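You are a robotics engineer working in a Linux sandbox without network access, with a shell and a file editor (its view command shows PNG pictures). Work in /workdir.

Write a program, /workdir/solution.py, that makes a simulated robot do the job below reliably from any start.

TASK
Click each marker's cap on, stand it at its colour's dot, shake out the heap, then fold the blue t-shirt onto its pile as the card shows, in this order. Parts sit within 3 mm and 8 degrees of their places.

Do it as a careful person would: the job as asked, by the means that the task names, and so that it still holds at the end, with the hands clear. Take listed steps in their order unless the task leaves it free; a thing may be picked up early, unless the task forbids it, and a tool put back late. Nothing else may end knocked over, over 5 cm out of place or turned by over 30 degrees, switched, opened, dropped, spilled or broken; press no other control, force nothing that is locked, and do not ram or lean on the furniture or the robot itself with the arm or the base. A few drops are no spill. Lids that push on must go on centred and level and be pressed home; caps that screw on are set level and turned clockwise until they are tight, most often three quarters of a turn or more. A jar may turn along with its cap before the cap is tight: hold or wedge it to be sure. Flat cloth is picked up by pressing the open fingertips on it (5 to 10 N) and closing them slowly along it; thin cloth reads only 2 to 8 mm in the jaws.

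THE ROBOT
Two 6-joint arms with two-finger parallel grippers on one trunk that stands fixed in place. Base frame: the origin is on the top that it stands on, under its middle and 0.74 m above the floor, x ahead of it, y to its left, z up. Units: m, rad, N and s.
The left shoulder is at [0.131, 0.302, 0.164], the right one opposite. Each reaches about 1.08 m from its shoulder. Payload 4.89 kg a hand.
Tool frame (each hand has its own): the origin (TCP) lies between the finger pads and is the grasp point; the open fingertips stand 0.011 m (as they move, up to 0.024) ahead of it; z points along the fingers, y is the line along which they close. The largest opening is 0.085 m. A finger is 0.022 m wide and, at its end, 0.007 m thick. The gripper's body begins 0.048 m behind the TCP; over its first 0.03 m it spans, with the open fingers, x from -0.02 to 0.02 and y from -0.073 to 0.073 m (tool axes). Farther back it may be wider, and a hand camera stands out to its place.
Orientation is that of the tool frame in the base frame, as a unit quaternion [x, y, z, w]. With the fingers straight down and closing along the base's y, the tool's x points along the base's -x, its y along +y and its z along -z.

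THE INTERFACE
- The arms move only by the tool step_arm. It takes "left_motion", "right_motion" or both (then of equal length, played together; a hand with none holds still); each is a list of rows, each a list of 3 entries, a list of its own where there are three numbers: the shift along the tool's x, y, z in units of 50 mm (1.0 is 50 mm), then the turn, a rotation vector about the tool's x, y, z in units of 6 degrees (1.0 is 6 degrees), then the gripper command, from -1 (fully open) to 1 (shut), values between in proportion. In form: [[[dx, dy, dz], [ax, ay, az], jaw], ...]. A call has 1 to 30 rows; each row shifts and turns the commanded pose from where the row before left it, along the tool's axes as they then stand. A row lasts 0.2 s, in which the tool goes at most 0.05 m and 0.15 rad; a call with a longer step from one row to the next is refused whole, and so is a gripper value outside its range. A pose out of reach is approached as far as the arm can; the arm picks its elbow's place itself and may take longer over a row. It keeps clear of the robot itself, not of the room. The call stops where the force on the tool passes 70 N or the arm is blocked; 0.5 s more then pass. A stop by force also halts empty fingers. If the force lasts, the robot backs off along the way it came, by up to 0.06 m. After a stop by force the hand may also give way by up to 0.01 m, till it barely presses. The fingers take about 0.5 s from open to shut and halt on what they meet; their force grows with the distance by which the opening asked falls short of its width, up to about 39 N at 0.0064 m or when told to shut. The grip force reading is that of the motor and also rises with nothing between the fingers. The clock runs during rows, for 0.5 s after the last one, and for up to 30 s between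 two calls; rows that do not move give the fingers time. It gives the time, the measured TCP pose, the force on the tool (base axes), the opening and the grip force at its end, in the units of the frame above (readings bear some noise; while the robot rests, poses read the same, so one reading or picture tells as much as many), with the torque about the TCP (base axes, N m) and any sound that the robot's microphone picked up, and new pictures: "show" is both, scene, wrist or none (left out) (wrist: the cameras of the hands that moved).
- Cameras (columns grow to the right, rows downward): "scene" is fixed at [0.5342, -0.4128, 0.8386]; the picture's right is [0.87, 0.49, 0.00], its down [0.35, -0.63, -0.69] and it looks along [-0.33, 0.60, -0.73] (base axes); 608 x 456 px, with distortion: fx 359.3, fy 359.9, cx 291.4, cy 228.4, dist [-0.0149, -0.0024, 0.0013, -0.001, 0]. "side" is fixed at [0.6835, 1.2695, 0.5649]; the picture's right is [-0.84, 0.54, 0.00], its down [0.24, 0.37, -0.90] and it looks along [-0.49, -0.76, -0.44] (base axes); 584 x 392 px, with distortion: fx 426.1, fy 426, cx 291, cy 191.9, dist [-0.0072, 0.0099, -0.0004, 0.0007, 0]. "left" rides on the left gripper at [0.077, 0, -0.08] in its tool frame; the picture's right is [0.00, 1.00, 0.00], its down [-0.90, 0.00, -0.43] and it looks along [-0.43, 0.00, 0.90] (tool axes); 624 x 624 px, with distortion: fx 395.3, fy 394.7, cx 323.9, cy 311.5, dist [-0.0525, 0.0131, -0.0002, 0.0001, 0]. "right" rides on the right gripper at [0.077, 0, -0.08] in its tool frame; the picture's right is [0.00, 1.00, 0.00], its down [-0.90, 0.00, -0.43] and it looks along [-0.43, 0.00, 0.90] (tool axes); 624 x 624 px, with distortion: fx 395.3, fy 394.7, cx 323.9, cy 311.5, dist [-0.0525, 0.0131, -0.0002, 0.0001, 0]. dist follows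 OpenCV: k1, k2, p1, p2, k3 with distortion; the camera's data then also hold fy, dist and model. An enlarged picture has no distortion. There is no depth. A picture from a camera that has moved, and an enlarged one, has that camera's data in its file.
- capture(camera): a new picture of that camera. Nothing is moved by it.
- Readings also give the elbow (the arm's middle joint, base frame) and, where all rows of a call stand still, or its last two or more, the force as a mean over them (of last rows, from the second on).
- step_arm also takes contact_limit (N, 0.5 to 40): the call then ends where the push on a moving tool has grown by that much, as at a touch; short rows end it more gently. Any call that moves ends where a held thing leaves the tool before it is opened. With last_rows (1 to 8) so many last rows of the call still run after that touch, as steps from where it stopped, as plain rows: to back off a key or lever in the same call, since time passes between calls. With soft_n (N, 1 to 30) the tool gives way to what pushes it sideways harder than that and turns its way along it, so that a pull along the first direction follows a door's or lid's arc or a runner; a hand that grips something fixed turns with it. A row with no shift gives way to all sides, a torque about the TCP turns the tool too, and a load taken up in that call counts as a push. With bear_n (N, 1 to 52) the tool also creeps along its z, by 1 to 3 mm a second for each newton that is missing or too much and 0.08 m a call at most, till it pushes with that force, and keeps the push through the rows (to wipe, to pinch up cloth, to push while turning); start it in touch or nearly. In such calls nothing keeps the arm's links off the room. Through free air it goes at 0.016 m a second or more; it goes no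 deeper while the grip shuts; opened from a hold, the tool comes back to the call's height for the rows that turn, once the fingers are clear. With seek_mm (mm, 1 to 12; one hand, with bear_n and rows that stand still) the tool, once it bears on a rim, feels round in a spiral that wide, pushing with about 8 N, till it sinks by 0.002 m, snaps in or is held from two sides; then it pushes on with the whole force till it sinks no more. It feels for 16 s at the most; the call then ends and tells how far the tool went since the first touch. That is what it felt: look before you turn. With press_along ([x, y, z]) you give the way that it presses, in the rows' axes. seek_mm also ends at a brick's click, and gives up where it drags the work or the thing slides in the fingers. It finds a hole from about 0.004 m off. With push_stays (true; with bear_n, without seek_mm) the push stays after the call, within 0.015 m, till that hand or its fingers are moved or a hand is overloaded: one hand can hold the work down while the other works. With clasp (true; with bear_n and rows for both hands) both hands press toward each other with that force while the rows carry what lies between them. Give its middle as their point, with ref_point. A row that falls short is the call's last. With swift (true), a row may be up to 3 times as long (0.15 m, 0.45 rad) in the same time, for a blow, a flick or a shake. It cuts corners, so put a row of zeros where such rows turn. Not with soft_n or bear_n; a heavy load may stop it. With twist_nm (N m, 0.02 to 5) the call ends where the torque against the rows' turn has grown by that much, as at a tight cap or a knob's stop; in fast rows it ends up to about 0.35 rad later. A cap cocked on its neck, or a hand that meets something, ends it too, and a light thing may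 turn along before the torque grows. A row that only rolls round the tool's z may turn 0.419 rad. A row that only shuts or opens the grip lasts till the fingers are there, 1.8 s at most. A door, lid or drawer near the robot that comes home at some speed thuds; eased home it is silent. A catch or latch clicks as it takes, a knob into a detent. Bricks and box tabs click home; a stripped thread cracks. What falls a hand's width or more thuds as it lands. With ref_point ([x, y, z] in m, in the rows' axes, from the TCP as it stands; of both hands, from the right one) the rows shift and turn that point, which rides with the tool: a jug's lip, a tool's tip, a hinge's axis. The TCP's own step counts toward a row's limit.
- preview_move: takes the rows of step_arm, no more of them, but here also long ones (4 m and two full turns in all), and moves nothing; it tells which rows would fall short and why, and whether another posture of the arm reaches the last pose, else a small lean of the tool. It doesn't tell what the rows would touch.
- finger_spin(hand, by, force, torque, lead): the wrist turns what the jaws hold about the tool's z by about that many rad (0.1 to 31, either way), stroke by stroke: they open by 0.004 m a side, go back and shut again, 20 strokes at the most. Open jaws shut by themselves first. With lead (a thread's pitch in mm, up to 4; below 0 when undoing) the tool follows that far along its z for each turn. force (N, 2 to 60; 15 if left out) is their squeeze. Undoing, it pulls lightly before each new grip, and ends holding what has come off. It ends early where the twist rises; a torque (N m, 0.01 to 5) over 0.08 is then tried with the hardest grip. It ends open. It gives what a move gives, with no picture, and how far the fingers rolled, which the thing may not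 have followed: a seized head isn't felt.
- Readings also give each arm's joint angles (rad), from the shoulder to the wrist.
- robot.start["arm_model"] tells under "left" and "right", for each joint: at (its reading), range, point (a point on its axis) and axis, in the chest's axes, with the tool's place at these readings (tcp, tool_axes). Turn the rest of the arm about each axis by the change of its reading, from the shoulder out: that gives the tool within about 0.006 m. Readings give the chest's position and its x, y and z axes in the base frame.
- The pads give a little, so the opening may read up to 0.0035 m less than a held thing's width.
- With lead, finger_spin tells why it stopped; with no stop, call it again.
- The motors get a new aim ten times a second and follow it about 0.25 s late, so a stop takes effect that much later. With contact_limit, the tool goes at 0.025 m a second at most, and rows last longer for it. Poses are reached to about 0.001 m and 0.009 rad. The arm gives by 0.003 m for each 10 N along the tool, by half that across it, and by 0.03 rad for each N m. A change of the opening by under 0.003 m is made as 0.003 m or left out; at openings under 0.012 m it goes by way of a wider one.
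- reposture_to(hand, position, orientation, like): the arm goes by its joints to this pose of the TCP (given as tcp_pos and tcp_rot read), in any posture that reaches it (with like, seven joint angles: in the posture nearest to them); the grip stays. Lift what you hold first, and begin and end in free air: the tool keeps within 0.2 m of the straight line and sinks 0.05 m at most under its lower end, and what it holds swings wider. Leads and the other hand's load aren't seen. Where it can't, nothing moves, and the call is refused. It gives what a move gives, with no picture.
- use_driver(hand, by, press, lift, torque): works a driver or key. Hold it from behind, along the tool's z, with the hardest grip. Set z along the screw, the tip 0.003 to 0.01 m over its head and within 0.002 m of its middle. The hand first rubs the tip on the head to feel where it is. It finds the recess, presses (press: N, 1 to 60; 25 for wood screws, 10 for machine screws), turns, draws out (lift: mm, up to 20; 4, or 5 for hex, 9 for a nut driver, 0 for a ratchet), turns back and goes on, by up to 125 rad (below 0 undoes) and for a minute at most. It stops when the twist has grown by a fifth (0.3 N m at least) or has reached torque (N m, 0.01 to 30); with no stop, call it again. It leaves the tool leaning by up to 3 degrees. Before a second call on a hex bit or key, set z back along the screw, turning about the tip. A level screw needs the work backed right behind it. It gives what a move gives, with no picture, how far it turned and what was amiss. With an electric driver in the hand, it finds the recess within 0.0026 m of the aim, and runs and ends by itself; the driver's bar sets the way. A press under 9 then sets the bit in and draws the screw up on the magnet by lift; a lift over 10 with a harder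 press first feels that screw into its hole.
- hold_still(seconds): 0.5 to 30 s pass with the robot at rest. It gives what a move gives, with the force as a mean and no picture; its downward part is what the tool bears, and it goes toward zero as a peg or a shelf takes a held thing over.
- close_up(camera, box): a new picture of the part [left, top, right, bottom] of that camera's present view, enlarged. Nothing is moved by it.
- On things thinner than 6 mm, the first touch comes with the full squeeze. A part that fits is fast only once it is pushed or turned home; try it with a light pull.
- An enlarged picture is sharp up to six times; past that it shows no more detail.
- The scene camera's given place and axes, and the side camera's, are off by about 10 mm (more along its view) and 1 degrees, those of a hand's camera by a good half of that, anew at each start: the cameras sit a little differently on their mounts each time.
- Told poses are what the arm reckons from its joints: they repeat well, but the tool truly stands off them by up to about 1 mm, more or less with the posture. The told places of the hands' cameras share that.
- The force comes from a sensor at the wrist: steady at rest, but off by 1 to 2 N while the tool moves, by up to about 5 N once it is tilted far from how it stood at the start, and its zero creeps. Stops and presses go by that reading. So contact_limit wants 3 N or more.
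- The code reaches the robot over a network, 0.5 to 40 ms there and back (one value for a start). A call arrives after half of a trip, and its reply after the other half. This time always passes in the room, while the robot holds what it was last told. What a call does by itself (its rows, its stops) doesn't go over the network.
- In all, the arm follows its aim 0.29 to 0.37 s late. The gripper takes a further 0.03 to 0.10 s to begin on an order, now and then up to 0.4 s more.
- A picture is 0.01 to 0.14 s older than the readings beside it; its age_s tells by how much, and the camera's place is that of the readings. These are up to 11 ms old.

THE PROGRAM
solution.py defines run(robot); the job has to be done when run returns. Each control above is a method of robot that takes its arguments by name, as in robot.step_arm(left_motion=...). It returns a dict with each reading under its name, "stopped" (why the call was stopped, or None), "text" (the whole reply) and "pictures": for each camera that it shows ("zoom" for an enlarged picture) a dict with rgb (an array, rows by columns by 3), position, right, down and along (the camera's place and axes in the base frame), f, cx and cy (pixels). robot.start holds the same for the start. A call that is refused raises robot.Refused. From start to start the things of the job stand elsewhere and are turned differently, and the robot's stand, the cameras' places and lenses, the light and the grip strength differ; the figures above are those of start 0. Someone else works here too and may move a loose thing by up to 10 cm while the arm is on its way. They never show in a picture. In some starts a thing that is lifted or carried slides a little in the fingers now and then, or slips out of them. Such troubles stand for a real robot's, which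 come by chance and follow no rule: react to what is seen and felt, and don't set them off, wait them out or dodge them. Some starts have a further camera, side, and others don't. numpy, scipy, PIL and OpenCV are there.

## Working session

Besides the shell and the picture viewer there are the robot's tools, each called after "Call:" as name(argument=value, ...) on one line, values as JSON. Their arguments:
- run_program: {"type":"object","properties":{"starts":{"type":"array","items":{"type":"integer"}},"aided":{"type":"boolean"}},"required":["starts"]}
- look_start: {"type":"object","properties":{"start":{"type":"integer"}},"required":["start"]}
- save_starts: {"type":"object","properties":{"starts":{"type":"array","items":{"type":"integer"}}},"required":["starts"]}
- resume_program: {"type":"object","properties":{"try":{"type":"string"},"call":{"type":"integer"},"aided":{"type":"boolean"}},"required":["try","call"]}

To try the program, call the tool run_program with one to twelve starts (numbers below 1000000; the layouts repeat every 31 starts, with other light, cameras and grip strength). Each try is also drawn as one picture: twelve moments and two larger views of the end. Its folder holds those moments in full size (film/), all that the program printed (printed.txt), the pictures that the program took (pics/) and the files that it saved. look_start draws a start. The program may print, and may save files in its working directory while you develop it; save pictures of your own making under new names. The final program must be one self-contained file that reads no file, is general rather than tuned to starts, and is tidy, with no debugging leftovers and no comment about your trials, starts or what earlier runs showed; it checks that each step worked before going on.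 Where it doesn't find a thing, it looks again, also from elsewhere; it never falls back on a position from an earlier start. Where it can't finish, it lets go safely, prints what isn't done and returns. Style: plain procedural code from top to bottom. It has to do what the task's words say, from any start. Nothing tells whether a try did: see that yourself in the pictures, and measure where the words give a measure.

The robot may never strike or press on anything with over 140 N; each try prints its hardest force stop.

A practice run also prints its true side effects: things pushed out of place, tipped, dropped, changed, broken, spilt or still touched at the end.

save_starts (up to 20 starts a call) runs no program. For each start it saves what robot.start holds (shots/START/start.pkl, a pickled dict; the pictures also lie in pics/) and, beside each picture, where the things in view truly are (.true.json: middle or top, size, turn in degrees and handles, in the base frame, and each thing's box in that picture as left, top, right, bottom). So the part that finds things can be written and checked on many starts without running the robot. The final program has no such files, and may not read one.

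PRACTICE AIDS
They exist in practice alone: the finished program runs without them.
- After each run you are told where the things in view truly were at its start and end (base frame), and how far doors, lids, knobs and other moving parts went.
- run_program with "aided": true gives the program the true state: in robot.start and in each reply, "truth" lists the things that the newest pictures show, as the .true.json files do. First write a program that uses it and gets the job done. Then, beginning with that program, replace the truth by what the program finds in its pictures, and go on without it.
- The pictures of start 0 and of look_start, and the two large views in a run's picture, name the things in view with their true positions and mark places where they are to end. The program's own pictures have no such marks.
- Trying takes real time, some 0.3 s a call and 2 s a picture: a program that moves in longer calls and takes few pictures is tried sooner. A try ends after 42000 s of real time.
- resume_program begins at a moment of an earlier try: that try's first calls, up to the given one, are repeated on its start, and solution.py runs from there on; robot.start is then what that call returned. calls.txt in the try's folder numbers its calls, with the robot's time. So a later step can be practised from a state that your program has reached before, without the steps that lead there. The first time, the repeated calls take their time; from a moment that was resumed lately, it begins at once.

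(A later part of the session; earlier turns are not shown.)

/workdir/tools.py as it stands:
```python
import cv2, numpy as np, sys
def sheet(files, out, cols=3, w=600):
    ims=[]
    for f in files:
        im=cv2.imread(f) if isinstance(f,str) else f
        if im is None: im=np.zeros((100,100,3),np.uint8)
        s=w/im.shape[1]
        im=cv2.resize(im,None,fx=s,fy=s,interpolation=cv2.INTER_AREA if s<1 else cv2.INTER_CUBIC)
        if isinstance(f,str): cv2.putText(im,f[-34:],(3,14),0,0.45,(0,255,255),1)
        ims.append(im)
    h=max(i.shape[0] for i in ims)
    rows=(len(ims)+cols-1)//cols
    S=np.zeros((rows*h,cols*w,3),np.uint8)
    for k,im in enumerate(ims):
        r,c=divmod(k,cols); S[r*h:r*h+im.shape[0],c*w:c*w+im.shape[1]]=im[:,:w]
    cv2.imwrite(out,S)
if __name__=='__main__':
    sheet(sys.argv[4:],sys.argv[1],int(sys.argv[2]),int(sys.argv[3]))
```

Call:
run_program(starts=[0,3,7,11], aided=true)

```text
start 0: the program ran to its end; ended at 59 s after 27 calls; force stops 0; side effects: class tee is still touched; picture: runs/006_start0/film.png
truly, at the start (base frame, m): red marker middle [0.34, -0.121, 0.017], turned 105.0 degrees; yellow marker middle [0.45, -0.121, 0.017], turned 105.0 degrees; green marker middle [0.285, -0.121, 0.017], turned 105.0 degrees; purple marker middle [0.395, -0.121, 0.017], turned 105.0 degrees; red marker cap middle [0.172, -0.002, 0.019], turned 171.0 degrees; yellow marker cap middle [0.1, -0.115, 0.019], turned -92.0 degrees; green marker cap middle [0.25, -0.17, 0.019], turned -82.0 degrees; purple marker cap middle [0.097, -0.161, 0.019], turned 22.0 degrees; blue t-shirt middle [0.051, 0.949, -0.005], its own corners (two of the hem, then the upper outer ends) [[0.031, 0.87, -0.038],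 [0.028, 0.948, -0.039], [0.151, 0.946, -0.039], [-0.032, 0.903, -0.037]], the middle of its top edge [0.12, 1.029, -0.038], 17% lying open; folded blue t-shirt middle [0.35, 0.081, 0.04], turned 91.0 degrees; folded blue t-shirt middle [0.342, 0.076, 0.019], turned 89.0 degrees; class board middle [0.285, -0.002, 0.011], turned 90.0 degrees
truly, at the end (base frame, m): red marker middle [0.34, -0.121, 0.017], turned 105.0 degrees; yellow marker middle [0.45, -0.121, 0.017], turned 105.0 degrees; green marker middle [0.285, -0.121, 0.017], turned 105.0 degrees; purple marker middle [0.395, -0.121, 0.017], turned 105.0 degrees; red marker cap middle [0.172, -0.002, 0.019], turned 171.0 degrees; yellow marker cap middle [0.1, -0.115, 0.019], turned -92.0 degrees; green marker cap middle [0.25, -0.17, 0.019], turned -82.0 degrees; purple marker cap middle [0.097, -0.161, 0.019], turned 22.0 degrees; blue t-shirt middle [0.568, -0.049, 0.517], its own corners (two of the hem, then the upper outer ends) [[0.59, 0.016, 0.346], [0.553, 0.268, 0.541], [0.566, 0.012, 0.348], [0.546, -0.268, 0.531]], the middle of its top edge [0.583, -0.212, 0.521], 17% lying open
[c] t=6.3 wall=8 | l [0.052, 0.95, 0.05] F[-0.1, 0.1, 0.3] w0.0851 | r [0.45, -0.05, 0.4] F[-0.2, -1.5, 2.8] w0.0851
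[d] t=17.7 wall=108 | l [0.052, 0.95, 0.053] F[0.4, 0.2, -0.1] w0.0060 | r [0.45, -0.05, 0.4] F[0.0, -1.2, 2.9] w0.0851
[e] t=24.5 wall=205 | l [0.451, 0.25, 0.719] F[-0.7, -0.6, 0.6] w0.0055 | r [0.45, -0.05, 0.4] F[-0.1, -1.1, 2.9] w0.0851
[shaken] t=26.9 wall=236 | l [0.451, 0.251, 0.718] F[-0.4, -0.8, 0.7] w0.0055 | r [0.45, -0.05, 0.4] F[-0.1, -1.0, 3.7] w0.0851
   truth {'own_corners': [[0.498, 0.178, 0.536], [0.524, 0.213, 0.598], [0.54, 0.202, 0.468], [0.433, 0.2, 0.446]], 'neck': [0.444, 0.268, 0.448], 'lies_open': 0.1, 'top_z': 0.752}
   truth {'own_corners': [[0.499, 0.177, 0.536], [0.524, 0.213, 0.598], [0.546, 0.201, 0.468], [0.434, 0.201, 0.446]], 'neck': [0.445, 0.268, 0.448], 'lies_open': 0.1, 'top_z': 0.752}
[right has] t=37.4 wall=358 | l [0.451, 0.251, 0.718] F[-0.2, -0.3, 0.4] w0.0055 | r [0.434, 0.2, 0.46] F[-0.4, -1.7, 2.5] w0.0044
[up] t=42.1 wall=408 | l [0.4, 0.551, 0.552] F[-0.6, -1.4, 1.4] w0.0851 | r [0.47, -0.001, 0.819] F[-0.4, -0.8, 2.4] w0.0044
[shaken] t=44.6 wall=432 | l [0.4, 0.551, 0.552] F[-0.4, -0.6, 1.5] w0.0851 | r [0.47, -0.001, 0.82] F[0.3, -1.2, 2.4] w0.0044
   truth {'own_corners': [[0.422, -0.024, 0.489], [0.505, 0.051, 0.355], [0.474, -0.005, 0.516], [0.468, 0.003, 0.802]], 'neck': [0.492, 0.037, 0.78], 'lies_open': 0.11, 'top_z': 0.849}
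   truth {'own_corners': [[0.422, -0.024, 0.489], [0.505, 0.051, 0.355], [0.474, -0.004, 0.516], [0.468, 0.002, 0.802]], 'neck': [0.492, 0.037, 0.78], 'lies_open': 0.11, 'top_z': 0.849}
[left has] t=56.9 wall=558 | l [0.505, 0.051, 0.369] F[-0.2, -0.7, 1.3] w0.0021 | r [0.47, -0.001, 0.819] F[0.3, -1.2, 2.9] w0.0044
[stretched] t=59.3 wall=585 | l [0.551, 0.27, 0.551] F[-0.5, -4.6, 0.8] w0.0021 | r [0.55, -0.269, 0.549] F[-0.3, 2.7, 3.2] w0.0044
   truth {'own_corners': [[0.59, 0.016, 0.346], [0.553, 0.268, 0.541], [0.566, 0.012, 0.348], [0.546, -0.268, 0.531]], 'neck': [0.583, -0.212, 0.521], 'lies_open': 0.17, 'top_z': 0.599}

start 3: the program ran to its end; ended at 57 s after 27 calls; force stops 0; side effects: class tee is still touched; picture: runs/006_start3/film.png
truly, at the start (base frame, m): red marker middle [0.39, -0.071, 0.017], turned 105.0 degrees; yellow marker middle [0.5, -0.071, 0.017], turned 105.0 degrees; green marker middle [0.335, -0.071, 0.017], turned 105.0 degrees; purple marker middle [0.445, -0.071, 0.017], turned 105.0 degrees; red marker cap middle [0.29, -0.063, 0.019], turned -131.0 degrees; yellow marker cap middle [0.179, 0.037, 0.019], turned 109.0 degrees; green marker cap middle [0.26, -0.102, 0.03], turned -90.0 degrees; purple marker cap middle [0.242, -0.14, 0.019], turned -8.0 degrees; blue t-shirt middle [0.071, 1.006, -0.005], its own corners (two of the hem, then the upper outer ends) [[0.058, 0.926, -0.038], [0.048, 1.004, -0.039], [0.171, 1.011, -0.039], [-0.008, 0.954, -0.037]], the middle of its top edge [0.133, 1.092, -0.038], 17% lying open; folded blue t-shirt middle [0.4, 0.131, 0.04], turned 91.0 degrees; folded blue t-shirt middle [0.392, 0.126, 0.019], turned 89.0 degrees; class board middle [0.335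, 0.048, 0.011], turned 90.0 degrees; marker block middle [0.177, 0.158, 0.029], turned 90.0 degrees
truly, at the end (base frame, m): red marker middle [0.39, -0.071, 0.017], turned 104.0 degrees; yellow marker middle [0.5, -0.071, 0.017], turned 104.0 degrees; green marker middle [0.335, -0.071, 0.017], turned 104.0 degrees; purple marker middle [0.445, -0.071, 0.017], turned 104.0 degrees; red marker cap middle [0.288, -0.062, 0.019], turned 150.0 degrees; yellow marker cap middle [0.176, 0.037, 0.019], turned -166.0 degrees; green marker cap middle [0.26, -0.102, 0.03], turned -90.0 degrees; purple marker cap middle [0.243, -0.137, 0.019], turned 75.0 degrees; blue t-shirt middle [0.567, 0.037, 0.503], its own corners (two of the hem, then the upper outer ends) [[0.57, 0.028, 0.317], [0.566, 0.257, 0.54], [0.544, 0.272, 0.569], [0.566, -0.246, 0.524]], the middle of its top edge [0.552, 0.013, 0.457], 23% lying open
[c] t=6.4 wall=9 | l [0.071, 1.006, 0.05] F[0.1, 0.8, 0.5] w0.0853 | r [0.45, -0.05, 0.4] F[-1.7, 3.9, -0.7] w0.0853
[d] t=18.0 wall=115 | l [0.071, 1.006, 0.052] F[0.0, 0.6, 0.8] w0.0043 | r [0.45, -0.05, 0.4] F[-1.9, 4.2, -0.5] w0.0853
[e] t=24.8 wall=190 | l [0.454, 0.253, 0.721] F[-1.8, -1.8, 0.2] w0.0041 | r [0.45, -0.05, 0.4] F[-2.0, 4.1, -0.1] w0.0853
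[shaken] t=27.3 wall=217 | l [0.454, 0.253, 0.721] F[-2.3, -2.7, 0.7] w0.0041 | r [0.45, -0.05, 0.4] F[-1.7, 4.5, -0.5] w0.0853
   truth {'own_corners': [[0.505, 0.157, 0.55], [0.506, 0.204, 0.59], [0.504, 0.248, 0.488], [0.397, 0.194, 0.453]], 'neck': [0.492, 0.273, 0.477], 'lies_open': 0.1, 'top_z': 0.751}
   truth {'own_corners': [[0.502, 0.16, 0.549], [0.506, 0.205, 0.59], [0.501, 0.247, 0.487], [0.395, 0.194, 0.454]], 'neck': [0.489, 0.271, 0.476], 'lies_open': 0.1, 'top_z': 0.751}
[right has] t=33.3 wall=286 | l [0.454, 0.253, 0.721] F[-2.3, -2.8, 0.6] w0.0041 | r [0.397, 0.194, 0.467] F[-1.7, 5.0, -0.4] w0.0017
[up] t=38.1 wall=319 | l [0.4, 0.551, 0.551] F[-2.0, -3.0, 1.4] w0.0847 | r [0.471, -0.0, 0.82] F[-1.8, 4.7, -1.4] w0.0017
[shaken] t=40.5 wall=332 | l [0.4, 0.55, 0.551] F[-2.1, -2.7, 1.6] w0.0847 | r [0.471, -0.0, 0.82] F[-1.8, 4.3, -1.2] w0.0017
   truth {'own_corners': [[0.448, 0.058, 0.463], [0.504, -0.021, 0.282], [0.481, 0.002, 0.311], [0.479, 0.028, 0.803]], 'neck': [0.444, 0.028, 0.556], 'lies_open': 0.1, 'top_z': 0.835}
   truth {'own_corners': [[0.448, 0.058, 0.463], [0.504, -0.02, 0.282], [0.481, 0.002, 0.311], [0.479, 0.028, 0.803]], 'neck': [0.444, 0.028, 0.556], 'lies_open': 0.1, 'top_z': 0.835}
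[left has] t=55.0 wall=404 | l [0.504, -0.022, 0.296] F[-2.0, -2.0, 1.7] w0.0020 | r [0.472, -0.0, 0.82] F[-2.2, 4.6, -1.4] w0.0017
[stretched] t=57.5 wall=426 | l [0.55, 0.271, 0.549] F[-2.5, -4.9, 0.7] w0.0020 | r [0.549, -0.27, 0.551] F[-3.2, 4.4, 0.0] w0.0017
   truth {'own_corners': [[0.57, 0.028, 0.317], [0.566, 0.257, 0.54], [0.544, 0.272, 0.569], [0.566, -0.246, 0.524]], 'neck': [0.552, 0.013, 0.457], 'lies_open': 0.23, 'top_z': 0.574}

start 7: the program ran to its end; ended at 66 s after 27 calls; force stops 1, the hardest at 89 N; side effects: class tee is still touched; picture: runs/006_start7/film.png
truly, at the start (base frame, m): red marker middle [0.34, -0.121, 0.017], turned 105.0 degrees; yellow marker middle [0.45, -0.121, 0.017], turned 105.0 degrees; green marker middle [0.285, -0.121, 0.017], turned 105.0 degrees; purple marker middle [0.395, -0.121, 0.017], turned 105.0 degrees; red marker cap middle [0.171, -0.009, 0.019], turned 131.0 degrees; yellow marker cap middle [0.152, -0.053, 0.019], turned 152.0 degrees; green marker cap middle [0.177, -0.137, 0.019], turned -172.0 degrees; purple marker cap middle [0.119, -0.176, 0.019], turned -58.0 degrees; blue t-shirt middle [0.072, 0.946, -0.005], its own corners (two of the hem, then the upper outer ends) [[0.066, 0.865, -0.038], [0.049, 0.942, -0.039], [0.171, 0.96, -0.039], [-0.002, 0.887, -0.037]], the middle of its top edge [0.126, 1.037, -0.038], 17% lying open; folded blue t-shirt middle [0.35, 0.081, 0.04], turned 91.0 degrees; folded blue t-shirt middle [0.342, 0.076, 0.019], turned 89.0 degrees; class board middle [0.285, -0.002, 0.011], turned 90.0 degrees; marker block middle [0.127, 0.108, 0.029], turned 90.0 degrees
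truly, at the end (base frame, m): red marker middle [0.34, -0.121, 0.017], turned 105.0 degrees; yellow marker middle [0.45, -0.121, 0.017], turned 105.0 degrees; green marker middle [0.285, -0.121, 0.017], turned 105.0 degrees; purple marker middle [0.395, -0.121, 0.017], turned 105.0 degrees; red marker cap middle [0.171, -0.009, 0.019], turned 131.0 degrees; yellow marker cap middle [0.152, -0.053, 0.019], turned 152.0 degrees; green marker cap middle [0.177, -0.137, 0.019], turned -172.0 degrees; purple marker cap middle [0.119, -0.176, 0.019], turned -58.0 degrees; blue t-shirt middle [0.517, -0.012, 0.699], its own corners (two of the hem, then the upper outer ends) [[0.503, -0.053, 0.562], [0.495, 0.068, 0.444], [0.507, -0.003, 0.762], [0.464, -0.05, 0.75]], the middle of its top edge [0.519, 0.016, 0.768], 14% lying open
[c] t=7.0 wall=9 | l [0.072, 0.946, 0.05] F[0.0, -0.5, 0.3] w0.0852 | r [0.45, -0.05, 0.4] F[-0.7, -0.9, 0.7] w0.0852
[d] t=19.5 wall=124 | l [0.07, 0.946, 0.052] F[0.1, -0.3, -0.1] w0.0052 | r [0.45, -0.05, 0.4] F[-0.4, -0.6, 0.8] w0.0852
[e] t=26.1 wall=192 | l [0.448, 0.246, 0.717] F[0.5, 0.2, -2.4] w0.0048 | r [0.449, -0.05, 0.4] F[-0.5, -0.8, 0.6] w0.0852
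[shaken] t=28.6 wall=216 | l [0.449, 0.246, 0.716] F[0.6, 0.7, -2.5] w0.0048 | r [0.45, -0.05, 0.4] F[-0.7, -0.5, 0.5] w0.0852
   truth {'own_corners': [[0.508, 0.172, 0.541], [0.468, 0.2, 0.582], [0.497, 0.254, 0.457], [0.457, 0.153, 0.46]], 'neck': [0.453, 0.278, 0.46], 'lies_open': 0.1, 'top_z': 0.749}
   truth {'own_corners': [[0.509, 0.175, 0.54], [0.468, 0.201, 0.582], [0.499, 0.255, 0.458], [0.458, 0.155, 0.46]], 'neck': [0.454, 0.279, 0.46], 'lies_open': 0.1, 'top_z': 0.749}
[right has] t=43.5 wall=384 | l [0.449, 0.246, 0.716] F[0.8, 0.6, -3.0] w0.0048 | r [0.498, 0.254, 0.471] F[-1.1, -0.7, 0.3] w0.0044
[up] t=48.2 wall=452 | l [0.4, 0.55, 0.549] F[0.5, 0.1, -1.7] w0.0848 | r [0.47, -0.0, 0.82] F[-0.3, 0.3, -0.7] w0.0044
[shaken] t=50.6 wall=487 | l [0.4, 0.55, 0.549] F[0.5, 0.6, -1.5] w0.0848 | r [0.47, -0.0, 0.82] F[-0.5, -0.6, -0.9] w0.0044
   truth {'own_corners': [[0.479, -0.081, 0.847], [0.457, -0.045, 0.857], [0.491, 0.025, 0.819], [0.452, -0.028, 0.807]], 'neck': [0.487, 0.051, 0.824], 'lies_open': 0.13, 'top_z': 0.932}
   truth {'own_corners': [[0.48, -0.081, 0.847], [0.457, -0.046, 0.857], [0.491, 0.025, 0.819], [0.452, -0.028, 0.807]], 'neck': [0.487, 0.051, 0.824], 'lies_open': 0.13, 'top_z': 0.932}
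[left has] t=64.6 wall=742 | l [0.448, -0.021, 0.832] F[-2.8, 16.6, 18.9] w0.0880 | r [0.473, -0.004, 0.813] F[2.2, -16.6, -21.3] w0.0044
stopped: stopped in row 3 (left hand): the force on the tool passed its limit at 89 N (the readings are from after the stop) (hand on the other arm); the commanded pose is now the measured one
[stretched] t=65.7 wall=763 | l [0.463, 0.004, 0.797] F[-0.3, 2.5, 1.8] w0.0616 | r [0.485, -0.026, 0.764] F[-0.4, -1.7, -3.7] w0.0044
   truth {'own_corners': [[0.501, -0.056, 0.568], [0.495, 0.062, 0.442], [0.507, -0.003, 0.762], [0.464, -0.05, 0.75]], 'neck': [0.519, 0.016, 0.768], 'lies_open': 0.14, 'top_z': 0.819}

start 11: the program ran to its end; ended at 62 s after 27 calls; force stops 0; side effects: class tee is still touched; picture: runs/006_start11/film.png
truly, at the start (base frame, m): red marker middle [0.34, -0.021, 0.017], turned 105.0 degrees; yellow marker middle [0.45, -0.021, 0.017], turned 105.0 degrees; green marker middle [0.285, -0.021, 0.017], turned 105.0 degrees; purple marker middle [0.395, -0.021, 0.017], turned 105.0 degrees; red marker cap middle [0.16, 0.089, 0.019], turned 120.0 degrees; yellow marker cap middle [0.11, 0.078, 0.019], turned -112.0 degrees; green marker cap middle [0.247, -0.061, 0.019], turned 97.0 degrees; purple marker cap middle [0.09, -0.077, 0.019], turned 57.0 degrees; blue t-shirt middle [0.059, 1.055, -0.005], its own corners (two of the hem, then the upper outer ends) [[0.063, 0.974, -0.038], [0.037, 1.048, -0.039], [0.156, 1.081, -0.039], [-0.007, 0.987, -0.037]], the middle of its top edge [0.102, 1.152, -0.038], 17% lying open; folded blue t-shirt middle [0.35, 0.181, 0.04], turned 91.0 degrees; folded blue t-shirt middle [0.342, 0.176, 0.019], turned 89.0 degrees; class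 board middle [0.285, 0.098, 0.011], turned 90.0 degrees; marker block middle [0.127, 0.208, 0.029], turned 90.0 degrees
truly, at the end (base frame, m): red marker middle [0.34, -0.021, 0.017], turned 105.0 degrees; yellow marker middle [0.45, -0.021, 0.017], turned 105.0 degrees; green marker middle [0.285, -0.021, 0.017], turned 105.0 degrees; purple marker middle [0.395, -0.021, 0.017], turned 105.0 degrees; red marker cap middle [0.162, 0.09, 0.019], turned 28.0 degrees; yellow marker cap middle [0.107, 0.078, 0.019], turned 168.0 degrees; green marker cap middle [0.245, -0.061, 0.019], turned -180.0 degrees; purple marker cap middle [0.089, -0.074, 0.018], turned 124.0 degrees; blue t-shirt middle [0.563, -0.187, 0.293], its own corners (two of the hem, then the upper outer ends) [[0.549, -0.196, 0.214], [0.575, -0.095, 0.049], [0.563, -0.212, 0.075], [0.551, -0.225, 0.556]], the middle of its top edge [0.58, -0.269, 0.321], 13% lying open
[c] t=8.4 wall=18 | l [0.058, 1.055, 0.049] F[-0.2, -0.3, 0.1] w0.0852 | r [0.45, -0.05, 0.4] F[-0.4, 0.6, -3.8] w0.0852
[d] t=24.3 wall=169 | l [0.058, 1.055, 0.051] F[-0.4, 0.1, -0.2] w0.0060 | r [0.45, -0.05, 0.4] F[-0.5, 0.1, -3.6] w0.0852
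[e] t=31.2 wall=251 | l [0.449, 0.25, 0.72] F[-0.2, -0.1, -2.0] w0.0043 | r [0.45, -0.05, 0.4] F[-1.4, 0.6, -4.0] w0.0852
[shaken] t=33.7 wall=281 | l [0.45, 0.25, 0.719] F[0.3, -0.4, -2.0] w0.0043 | r [0.45, -0.05, 0.4] F[-0.9, 0.7, -4.3] w0.0852
   truth {'own_corners': [[0.512, 0.167, 0.544], [0.447, 0.204, 0.589], [0.507, 0.231, 0.485], [0.465, 0.136, 0.477]], 'neck': [0.497, 0.289, 0.486], 'lies_open': 0.11, 'top_z': 0.753}
   truth {'own_corners': [[0.513, 0.167, 0.544], [0.448, 0.204, 0.588], [0.508, 0.233, 0.485], [0.467, 0.135, 0.477]], 'neck': [0.496, 0.29, 0.486], 'lies_open': 0.1, 'top_z': 0.753}
[right has] t=44.2 wall=394 | l [0.449, 0.25, 0.719] F[0.2, -0.3, -2.2] w0.0043 | r [0.466, 0.136, 0.49] F[-1.1, 0.4, -4.3] w0.0024
[up] t=48.8 wall=429 | l [0.401, 0.55, 0.549] F[0.4, -0.1, -1.0] w0.0852 | r [0.469, 0.0, 0.82] F[-1.0, 1.0, -5.5] w0.0024
[shaken] t=51.2 wall=446 | l [0.401, 0.55, 0.55] F[0.3, -0.2, -1.0] w0.0852 | r [0.469, 0.0, 0.82] F[-0.9, 0.7, -5.0] w0.0024
   truth {'own_corners': [[0.448, 0.001, 0.471], [0.483, 0.022, 0.289], [0.47, -0.023, 0.329], [0.477, 0.013, 0.805]], 'neck': [0.521, -0.025, 0.573], 'lies_open': 0.1, 'top_z': 0.838}
   truth {'own_corners': [[0.451, -0.004, 0.471], [0.491, 0.017, 0.29], [0.477, -0.03, 0.33], [0.478, 0.013, 0.805]], 'neck': [0.523, -0.023, 0.573], 'lies_open': 0.11, 'top_z': 0.838}
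[left has] t=58.9 wall=499 | l [0.483, 0.022, 0.304] F[0.0, 0.5, -1.1] w0.0000 | r [0.469, 0.0, 0.82] F[-1.1, 0.6, -5.1] w0.0024
stopped: stopped in row 9 (right hand): the arm was blocked (forearm on something outside); the commanded pose is now the measured one
[stretched] t=62.2 wall=526 | l [0.542, 0.25, 0.53] F[0.4, 0.2, -1.3] w0.0000 | r [0.543, -0.233, 0.574] F[-0.8, -0.3, -5.0] w0.0024
   truth {'own_corners': [[0.547, -0.191, 0.214], [0.574, -0.088, 0.051], [0.561, -0.205, 0.075], [0.551, -0.225, 0.556]], 'neck': [0.577, -0.266, 0.32], 'lies_open': 0.13, 'top_z': 0.588}
```

```bash
cd /workdir; ls runs; for R in $(ls -d runs/* | tail -4); do echo $R; cat $R/printed.txt | cut -c1-200 | grep -E "truth|stretched|has|stopped"; done
```

```text
002_start1
004_start5
005_start3
006_start0
006_start11
006_start3
006_start7
runs/006_start0
   truth {'own_corners': [[0.498, 0.178, 0.536], [0.524, 0.213, 0.598], [0.54, 0.202, 0.468], [0.433, 0.2, 0.446]], 'neck': [0.444, 0.268, 0.448], 'lies_open': 0.1, 'top_z': 0.752}
   truth {'own_corners': [[0.499, 0.177, 0.536], [0.524, 0.213, 0.598], [0.546, 0.201, 0.468], [0.434, 0.201, 0.446]], 'neck': [0.445, 0.268, 0.448], 'lies_open': 0.1, 'top_z': 0.752}
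[right has] t=37.4 wall=358 | l [0.451, 0.251, 0.718] F[-0.2, -0.3, 0.4] w0.0055 | r [0.434, 0.2, 0.46] F[-0.4, -1.7, 2.5] w0.0044
   truth {'own_corners': [[0.422, -0.024, 0.489], [0.505, 0.051, 0.355], [0.474, -0.005, 0.516], [0.468, 0.003, 0.802]], 'neck': [0.492, 0.037, 0.78], 'lies_open': 0.11, 'top_z': 0.849}
   truth {'own_corners': [[0.422, -0.024, 0.489], [0.505, 0.051, 0.355], [0.474, -0.004, 0.516], [0.468, 0.002, 0.802]], 'neck': [0.492, 0.037, 0.78], 'lies_open': 0.11, 'top_z': 0.849}
[left has] t=56.9 wall=558 | l [0.505, 0.051, 0.369] F[-0.2, -0.7, 1.3] w0.0021 | r [0.47, -0.001, 0.819] F[0.3, -1.2, 2.9] w0.0044
[stretched] t=59.3 wall=585 | l [0.551, 0.27, 0.551] F[-0.5, -4.6, 0.8] w0.0021 | r [0.55, -0.269, 0.549] F[-0.3, 2.7, 3.2] w0.0044
   truth {'own_corners': [[0.59, 0.016, 0.346], [0.553, 0.268, 0.541], [0.566, 0.012, 0.348], [0.546, -0.268, 0.531]], 'neck': [0.583, -0.212, 0.521], 'lies_open': 0.17, 'top_z': 0.599}
runs/006_start11
   truth {'own_corners': [[0.512, 0.167, 0.544], [0.447, 0.204, 0.589], [0.507, 0.231, 0.485], [0.465, 0.136, 0.477]], 'neck': [0.497, 0.289, 0.486], 'lies_open': 0.11, 'top_z': 0.753}
   truth {'own_corners': [[0.513, 0.167, 0.544], [0.448, 0.204, 0.588], [0.508, 0.233, 0.485], [0.467, 0.135, 0.477]], 'neck': [0.496, 0.29, 0.486], 'lies_open': 0.1, 'top_z': 0.753}
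[right has] t=44.2 wall=394 | l [0.449, 0.25, 0.719] F[0.2, -0.3, -2.2] w0.0043 | r [0.466, 0.136, 0.49] F[-1.1, 0.4, -4.3] w0.0024
   truth {'own_corners': [[0.448, 0.001, 0.471], [0.483, 0.022, 0.289], [0.47, -0.023, 0.329], [0.477, 0.013, 0.805]], 'neck': [0.521, -0.025, 0.573], 'lies_open': 0.1, 'top_z': 0.838}
   truth {'own_corners': [[0.451, -0.004, 0.471], [0.491, 0.017, 0.29], [0.477, -0.03, 0.33], [0.478, 0.013, 0.805]], 'neck': [0.523, -0.023, 0.573], 'lies_open': 0.11, 'top_z': 0.838}
[left has] t=58.9 wall=499 | l [0.483, 0.022, 0.304] F[0.0, 0.5, -1.1] w0.0000 | r [0.469, 0.0, 0.82] F[-1.1, 0.6, -5.1] w0.0024
stopped: stopped in row 9 (right hand): the arm was blocked (forearm on something outside); the commanded pose is now the measured one
[stretched] t=62.2 wall=526 | l [0.542, 0.25, 0.53] F[0.4, 0.2, -1.3] w0.0000 | r [0.543, -0.233, 0.574] F[-0.8, -0.3, -5.0] w0.0024
   truth {'own_corners': [[0.547, -0.191, 0.214], [0.574, -0.088, 0.051], [0.561, -0.205, 0.075], [0.551, -0.225, 0.556]], 'neck': [0.577, -0.266, 0.32], 'lies_open': 0.13, 'top_z': 0.588}
runs/006_start3
   truth {'own_corners': [[0.505, 0.157, 0.55], [0.506, 0.204, 0.59], [0.504, 0.248, 0.488], [0.397, 0.194, 0.453]], 'neck': [0.492, 0.273, 0.477], 'lies_open': 0.1, 'top_z': 0.751}
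   truth {'own_corners': [[0.502, 0.16, 0.549], [0.506, 0.205, 0.59], [0.501, 0.247, 0.487], [0.395, 0.194, 0.454]], 'neck': [0.489, 0.271, 0.476], 'lies_open': 0.1, 'top_z': 0.751}
[right has] t=33.3 wall=286 | l [0.454, 0.253, 0.721] F[-2.3, -2.8, 0.6] w0.0041 | r [0.397, 0.194, 0.467] F[-1.7, 5.0, -0.4] w0.0017
   truth {'own_corners': [[0.448, 0.058, 0.463], [0.504, -0.021, 0.282], [0.481, 0.002, 0.311], [0.479, 0.028, 0.803]], 'neck': [0.444, 0.028, 0.556], 'lies_open': 0.1, 'top_z': 0.835}
   truth {'own_corners': [[0.448, 0.058, 0.463], [0.504, -0.02, 0.282], [0.481, 0.002, 0.311], [0.479, 0.028, 0.803]], 'neck': [0.444, 0.028, 0.556], 'lies_open': 0.1, 'top_z': 0.835}
[left has] t=55.0 wall=404 | l [0.504, -0.022, 0.296] F[-2.0, -2.0, 1.7] w0.0020 | r [0.472, -0.0, 0.82] F[-2.2, 4.6, -1.4] w0.0017
[stretched] t=57.5 wall=426 | l [0.55, 0.271, 0.549] F[-2.5, -4.9, 0.7] w0.0020 | r [0.549, -0.27, 0.551] F[-3.2, 4.4, 0.0] w0.0017
   truth {'own_corners': [[0.57, 0.028, 0.317], [0.566, 0.257, 0.54], [0.544, 0.272, 0.569], [0.566, -0.246, 0.524]], 'neck': [0.552, 0.013, 0.457], 'lies_open': 0.23, 'top_z': 0.574}
runs/006_start7
   truth {'own_corners': [[0.508, 0.172, 0.541], [0.468, 0.2, 0.582], [0.497, 0.254, 0.457], [0.457, 0.153, 0.46]], 'neck': [0.453, 0.278, 0.46], 'lies_open': 0.1, 'top_z': 0.749}
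   truth {'own_corners': [[0.509, 0.175, 0.54], [0.468, 0.201, 0.582], [0.499, 0.255, 0.458], [0.458, 0.155, 0.46]], 'neck': [0.454, 0.279, 0.46], 'lies_open': 0.1, 'top_z': 0.749}
[right has] t=43.5 wall=384 | l [0.449, 0.246, 0.716] F[0.8, 0.6, -3.0] w0.0048 | r [0.498, 0.254, 0.471] F[-1.1, -0.7, 0.3] w0.0044
   truth {'own_corners': [[0.479, -0.081, 0.847], [0.457, -0.045, 0.857], [0.491, 0.025, 0.819], [0.452, -0.028, 0.807]], 'neck': [0.487, 0.051, 0.824], 'lies_open': 0.13, 'top_z': 0.932}
   truth {'own_corners': [[0.48, -0.081, 0.847], [0.457, -0.046, 0.857], [0.491, 0.025, 0.819], [0.452, -0.028, 0.807]], 'neck': [0.487, 0.051, 0.824], 'lies_open': 0.13, 'top_z': 0.932}
[left has] t=64.6 wall=742 | l [0.448, -0.021, 0.832] F[-2.8, 16.6, 18.9] w0.0880 | r [0.473, -0.004, 0.813] F[2.2, -16.6, -21.3] w0.0044
stopped: stopped in row 3 (left hand): the force on the tool passed its limit at 89 N (the readings are from after the stop) (hand on the other arm); the commanded pose is now the measured one
[stretched] t=65.7 wall=763 | l [0.463, 0.004, 0.797] F[-0.3, 2.5, 1.8] w0.0616 | r [0.485, -0.026, 0.764] F[-0.4, -1.7, -3.7] w0.0044
   truth {'own_corners': [[0.501, -0.056, 0.568], [0.495, 0.062, 0.442], [0.507, -0.003, 0.762], [0.464, -0.05, 0.75]], 'neck': [0.519, 0.016, 0.768], 'lies_open': 0.14, 'top_z': 0.819}
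```

```bash
cd /workdir; cat runs/006_start11/calls.txt | tr '\n' ';'; ls runs/006_start3/pics/*.png runs/006_start11/film | tr '\n' ' '; python3 tools.py tmp/a.png 4 480 $(ls runs/006_start3/pics/*.png | grep -v /000_ | head -8) $(ls runs/006_start0/pics/*.png | tail -4 | head -2)  $(ls runs/006_start11/pics/*.png | tail -4 | head -2)
```

```text
1 2.5 s step_arm;2 5.7 s step_arm;3 8.4 s step_arm;4 24.3 s step_arm;5 31.2 s step_arm;6 33.7 s step_arm;7 33.7 s capture;8 33.7 s capture;9 35.2 s step_arm;10 35.2 s capture;11 36.7 s step_arm;12 44.2 s step_arm;13 46.3 s step_arm;14 48.8 s step_arm;15 51.2 s step_arm;16 53.7 s step_arm;17 53.7 s capture;18 53.8 s capture;19 55.3 s step_arm;20 55.3 s capture;21 56.8 s step_arm;22 58.9 s step_arm;23 62.2 s step_arm;24 62.2 s capture;25 62.2 s capture;26 62.3 s capture;27 62.3 s capture;runs/006_start3/pics/000_left.png runs/006_start3/pics/000_right.png runs/006_start3/pics/000_scene.png runs/006_start3/pics/000_side.png runs/006_start3/pics/010_right.png runs/006_start3/pics/011_side.png runs/006_start3/pics/013_right.png runs/006_start3/pics/022_left.png runs/006_start3/pics/023_side.png runs/006_start3/pics/026_left.png runs/006_start3/pics/031_side.png runs/006_start3/pics/032_scene.png runs/006_start3/pics/033_left.png runs/006_start3/pics/034_right.png  runs/006_start11/film: 00_0s.png 01_6s.png 02_24s.png 03_31s.png 04_37s.png 05_44s.png 06_44s.png 07_51s.png 08_57s.png 09_62s.png 10_62s.png 11_62s.png 
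```

View /workdir/tmp/a.png

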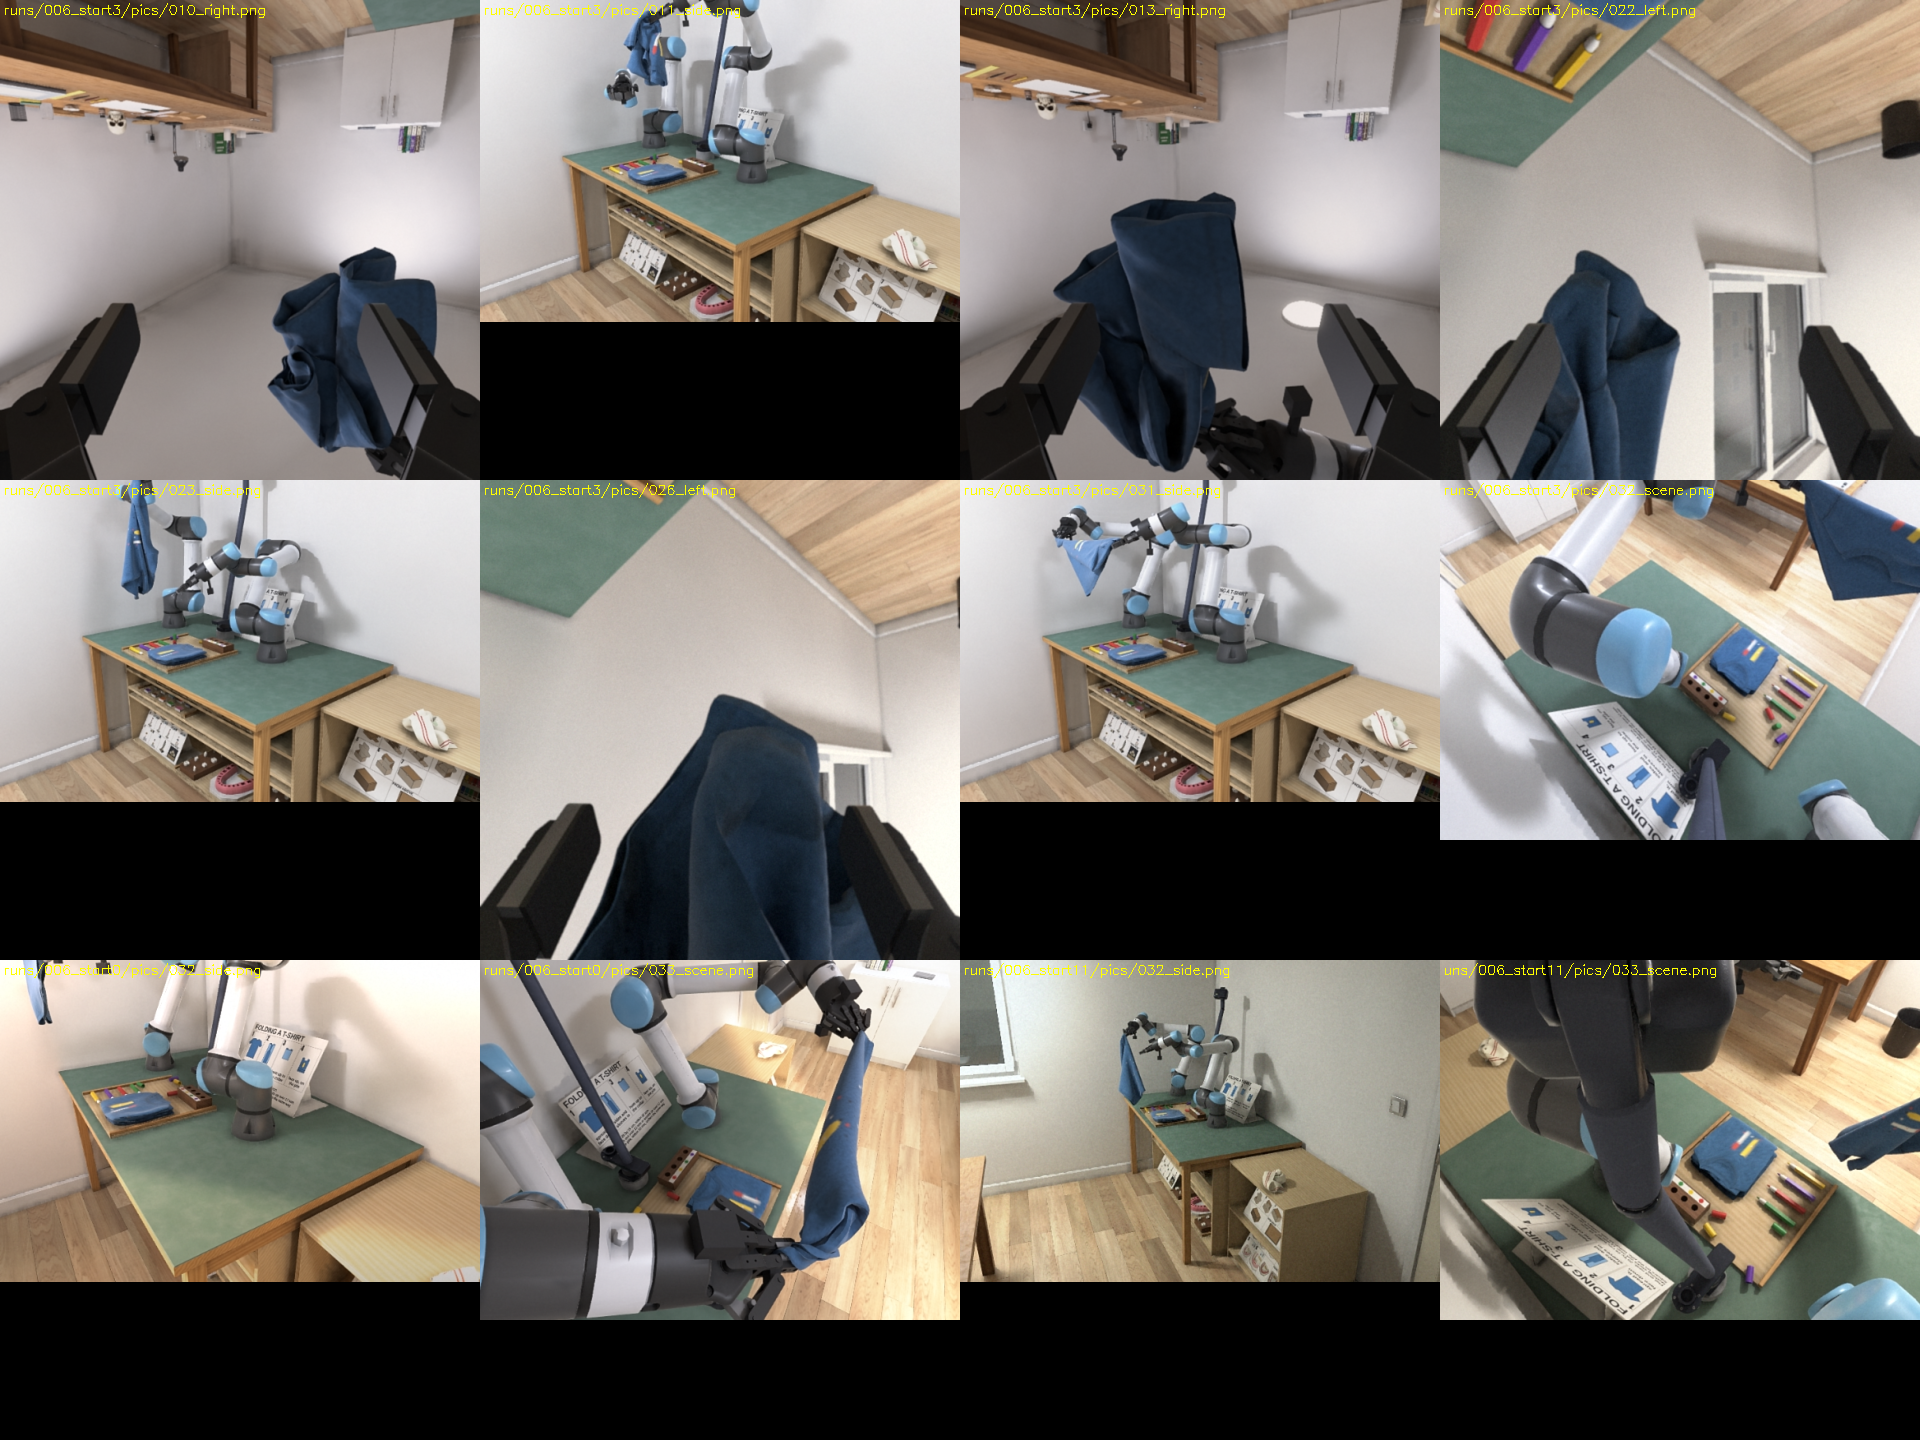

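```bash
cd /workdir; cat > geo.py <<'EOF'
import json, numpy as np, cv2
def load(f):
    c=json.load(open(f[:-4]+'.json'))
    for k in ('position','right','down','along'): c[k]=np.array(c[k])
    c['rgb']=cv2.imread(f)[:,:,::-1].copy()
    return c
def KD(c):
    return np.array([[c['f'],0,c['cx']],[0,c.get('fy',c['f']),c['cy']],[0,0,1.]]),np.array(c.get('dist',np.zeros(5)),float)
def ray(c,uv):
    K,D=KD(c); n=cv2.undistortPoints(np.array(uv,float).reshape(-1,1,2),K,D).reshape(-1,2)
    return n[:,:1]*c['right']+n[:,1:]*c['down']+c['along']
def onz(c,uv,z):
    d=ray(c,uv); return c['position']+d*((z-c['position'][2])/d[:,2:])
def proj(c,P):
    K,D=KD(c); P=np.array(P,float).reshape(-1,3)-c['position']
    Q=P@np.array([c['right'],c['down'],c['along']]).T
    uv=cv2.projectPoints(Q,np.zeros(3),np.zeros(3),K,D)[0].reshape(-1,2)
    uv[(Q[:,2]<0.01)|(np.hypot(Q[:,0],Q[:,1])>1.6*Q[:,2])]=-1000
    return uv
def ortho(c,x0,x1,y0,y1,z=0,res=0.002,grid=0.1):
    xs=np.arange(x0,x1,res); ys=np.arange(y0,y1,res)
    P=np.stack(np.meshgrid(xs,ys,[z],indexing='ij'),-1).reshape(-1,3)
    uv=proj(c,P).reshape(len(xs),len(ys),2).astype(np.float32)
    im=cv2.remap(c['rgb'],uv[...,0],uv[...,1],cv2.INTER_LINEAR)[:,:,::-1].copy()
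    if grid:
        for x in np.arange(np.ceil(x0/grid),x1/grid)*grid:
            r=int(round((x-x0)/res)); im[min(r,len(xs)-1),::3]=255; cv2.putText(im,f'{x:.2f}',(0,r),0,0.35,(0,255,255),1)
        for y in np.arange(np.ceil(y0/grid),y1/grid)*grid:
            r=int(round((y-y0)/res)); im[::3,min(r,len(ys)-1)]=255; cv2.putText(im,f'{y:.2f}',(r,10),0,0.35,(0,255,255),1)
    return im
EOF
python3 - <<'EOF'
from geo import *
a=ortho(load('shots/6/pics/000_scene.png'),-0.5,0.7,-1.0,1.2,res=0.0025)
b=ortho(load('shots/2/pics/000_scene.png'),-0.5,0.7,-1.0,1.2,res=0.0025)
c=ortho(load('shots/16/pics/000_side.png'),-0.5,0.7,-1.0,1.2,res=0.0025)
d=cv2.resize(cv2.imread('runs/002_start1/pics/000_side.png')[100:392,60:400],(880,480*880//559))[:480]
d=cv2.resize(cv2.imread('runs/002_start1/pics/000_side.png')[150:340,60:400],(880,480))
cv2.imwrite('tmp/a.png',np.vstack([np.hstack([a,b]),np.hstack([c,d])]))
EOF
```

```text
(no output)
```

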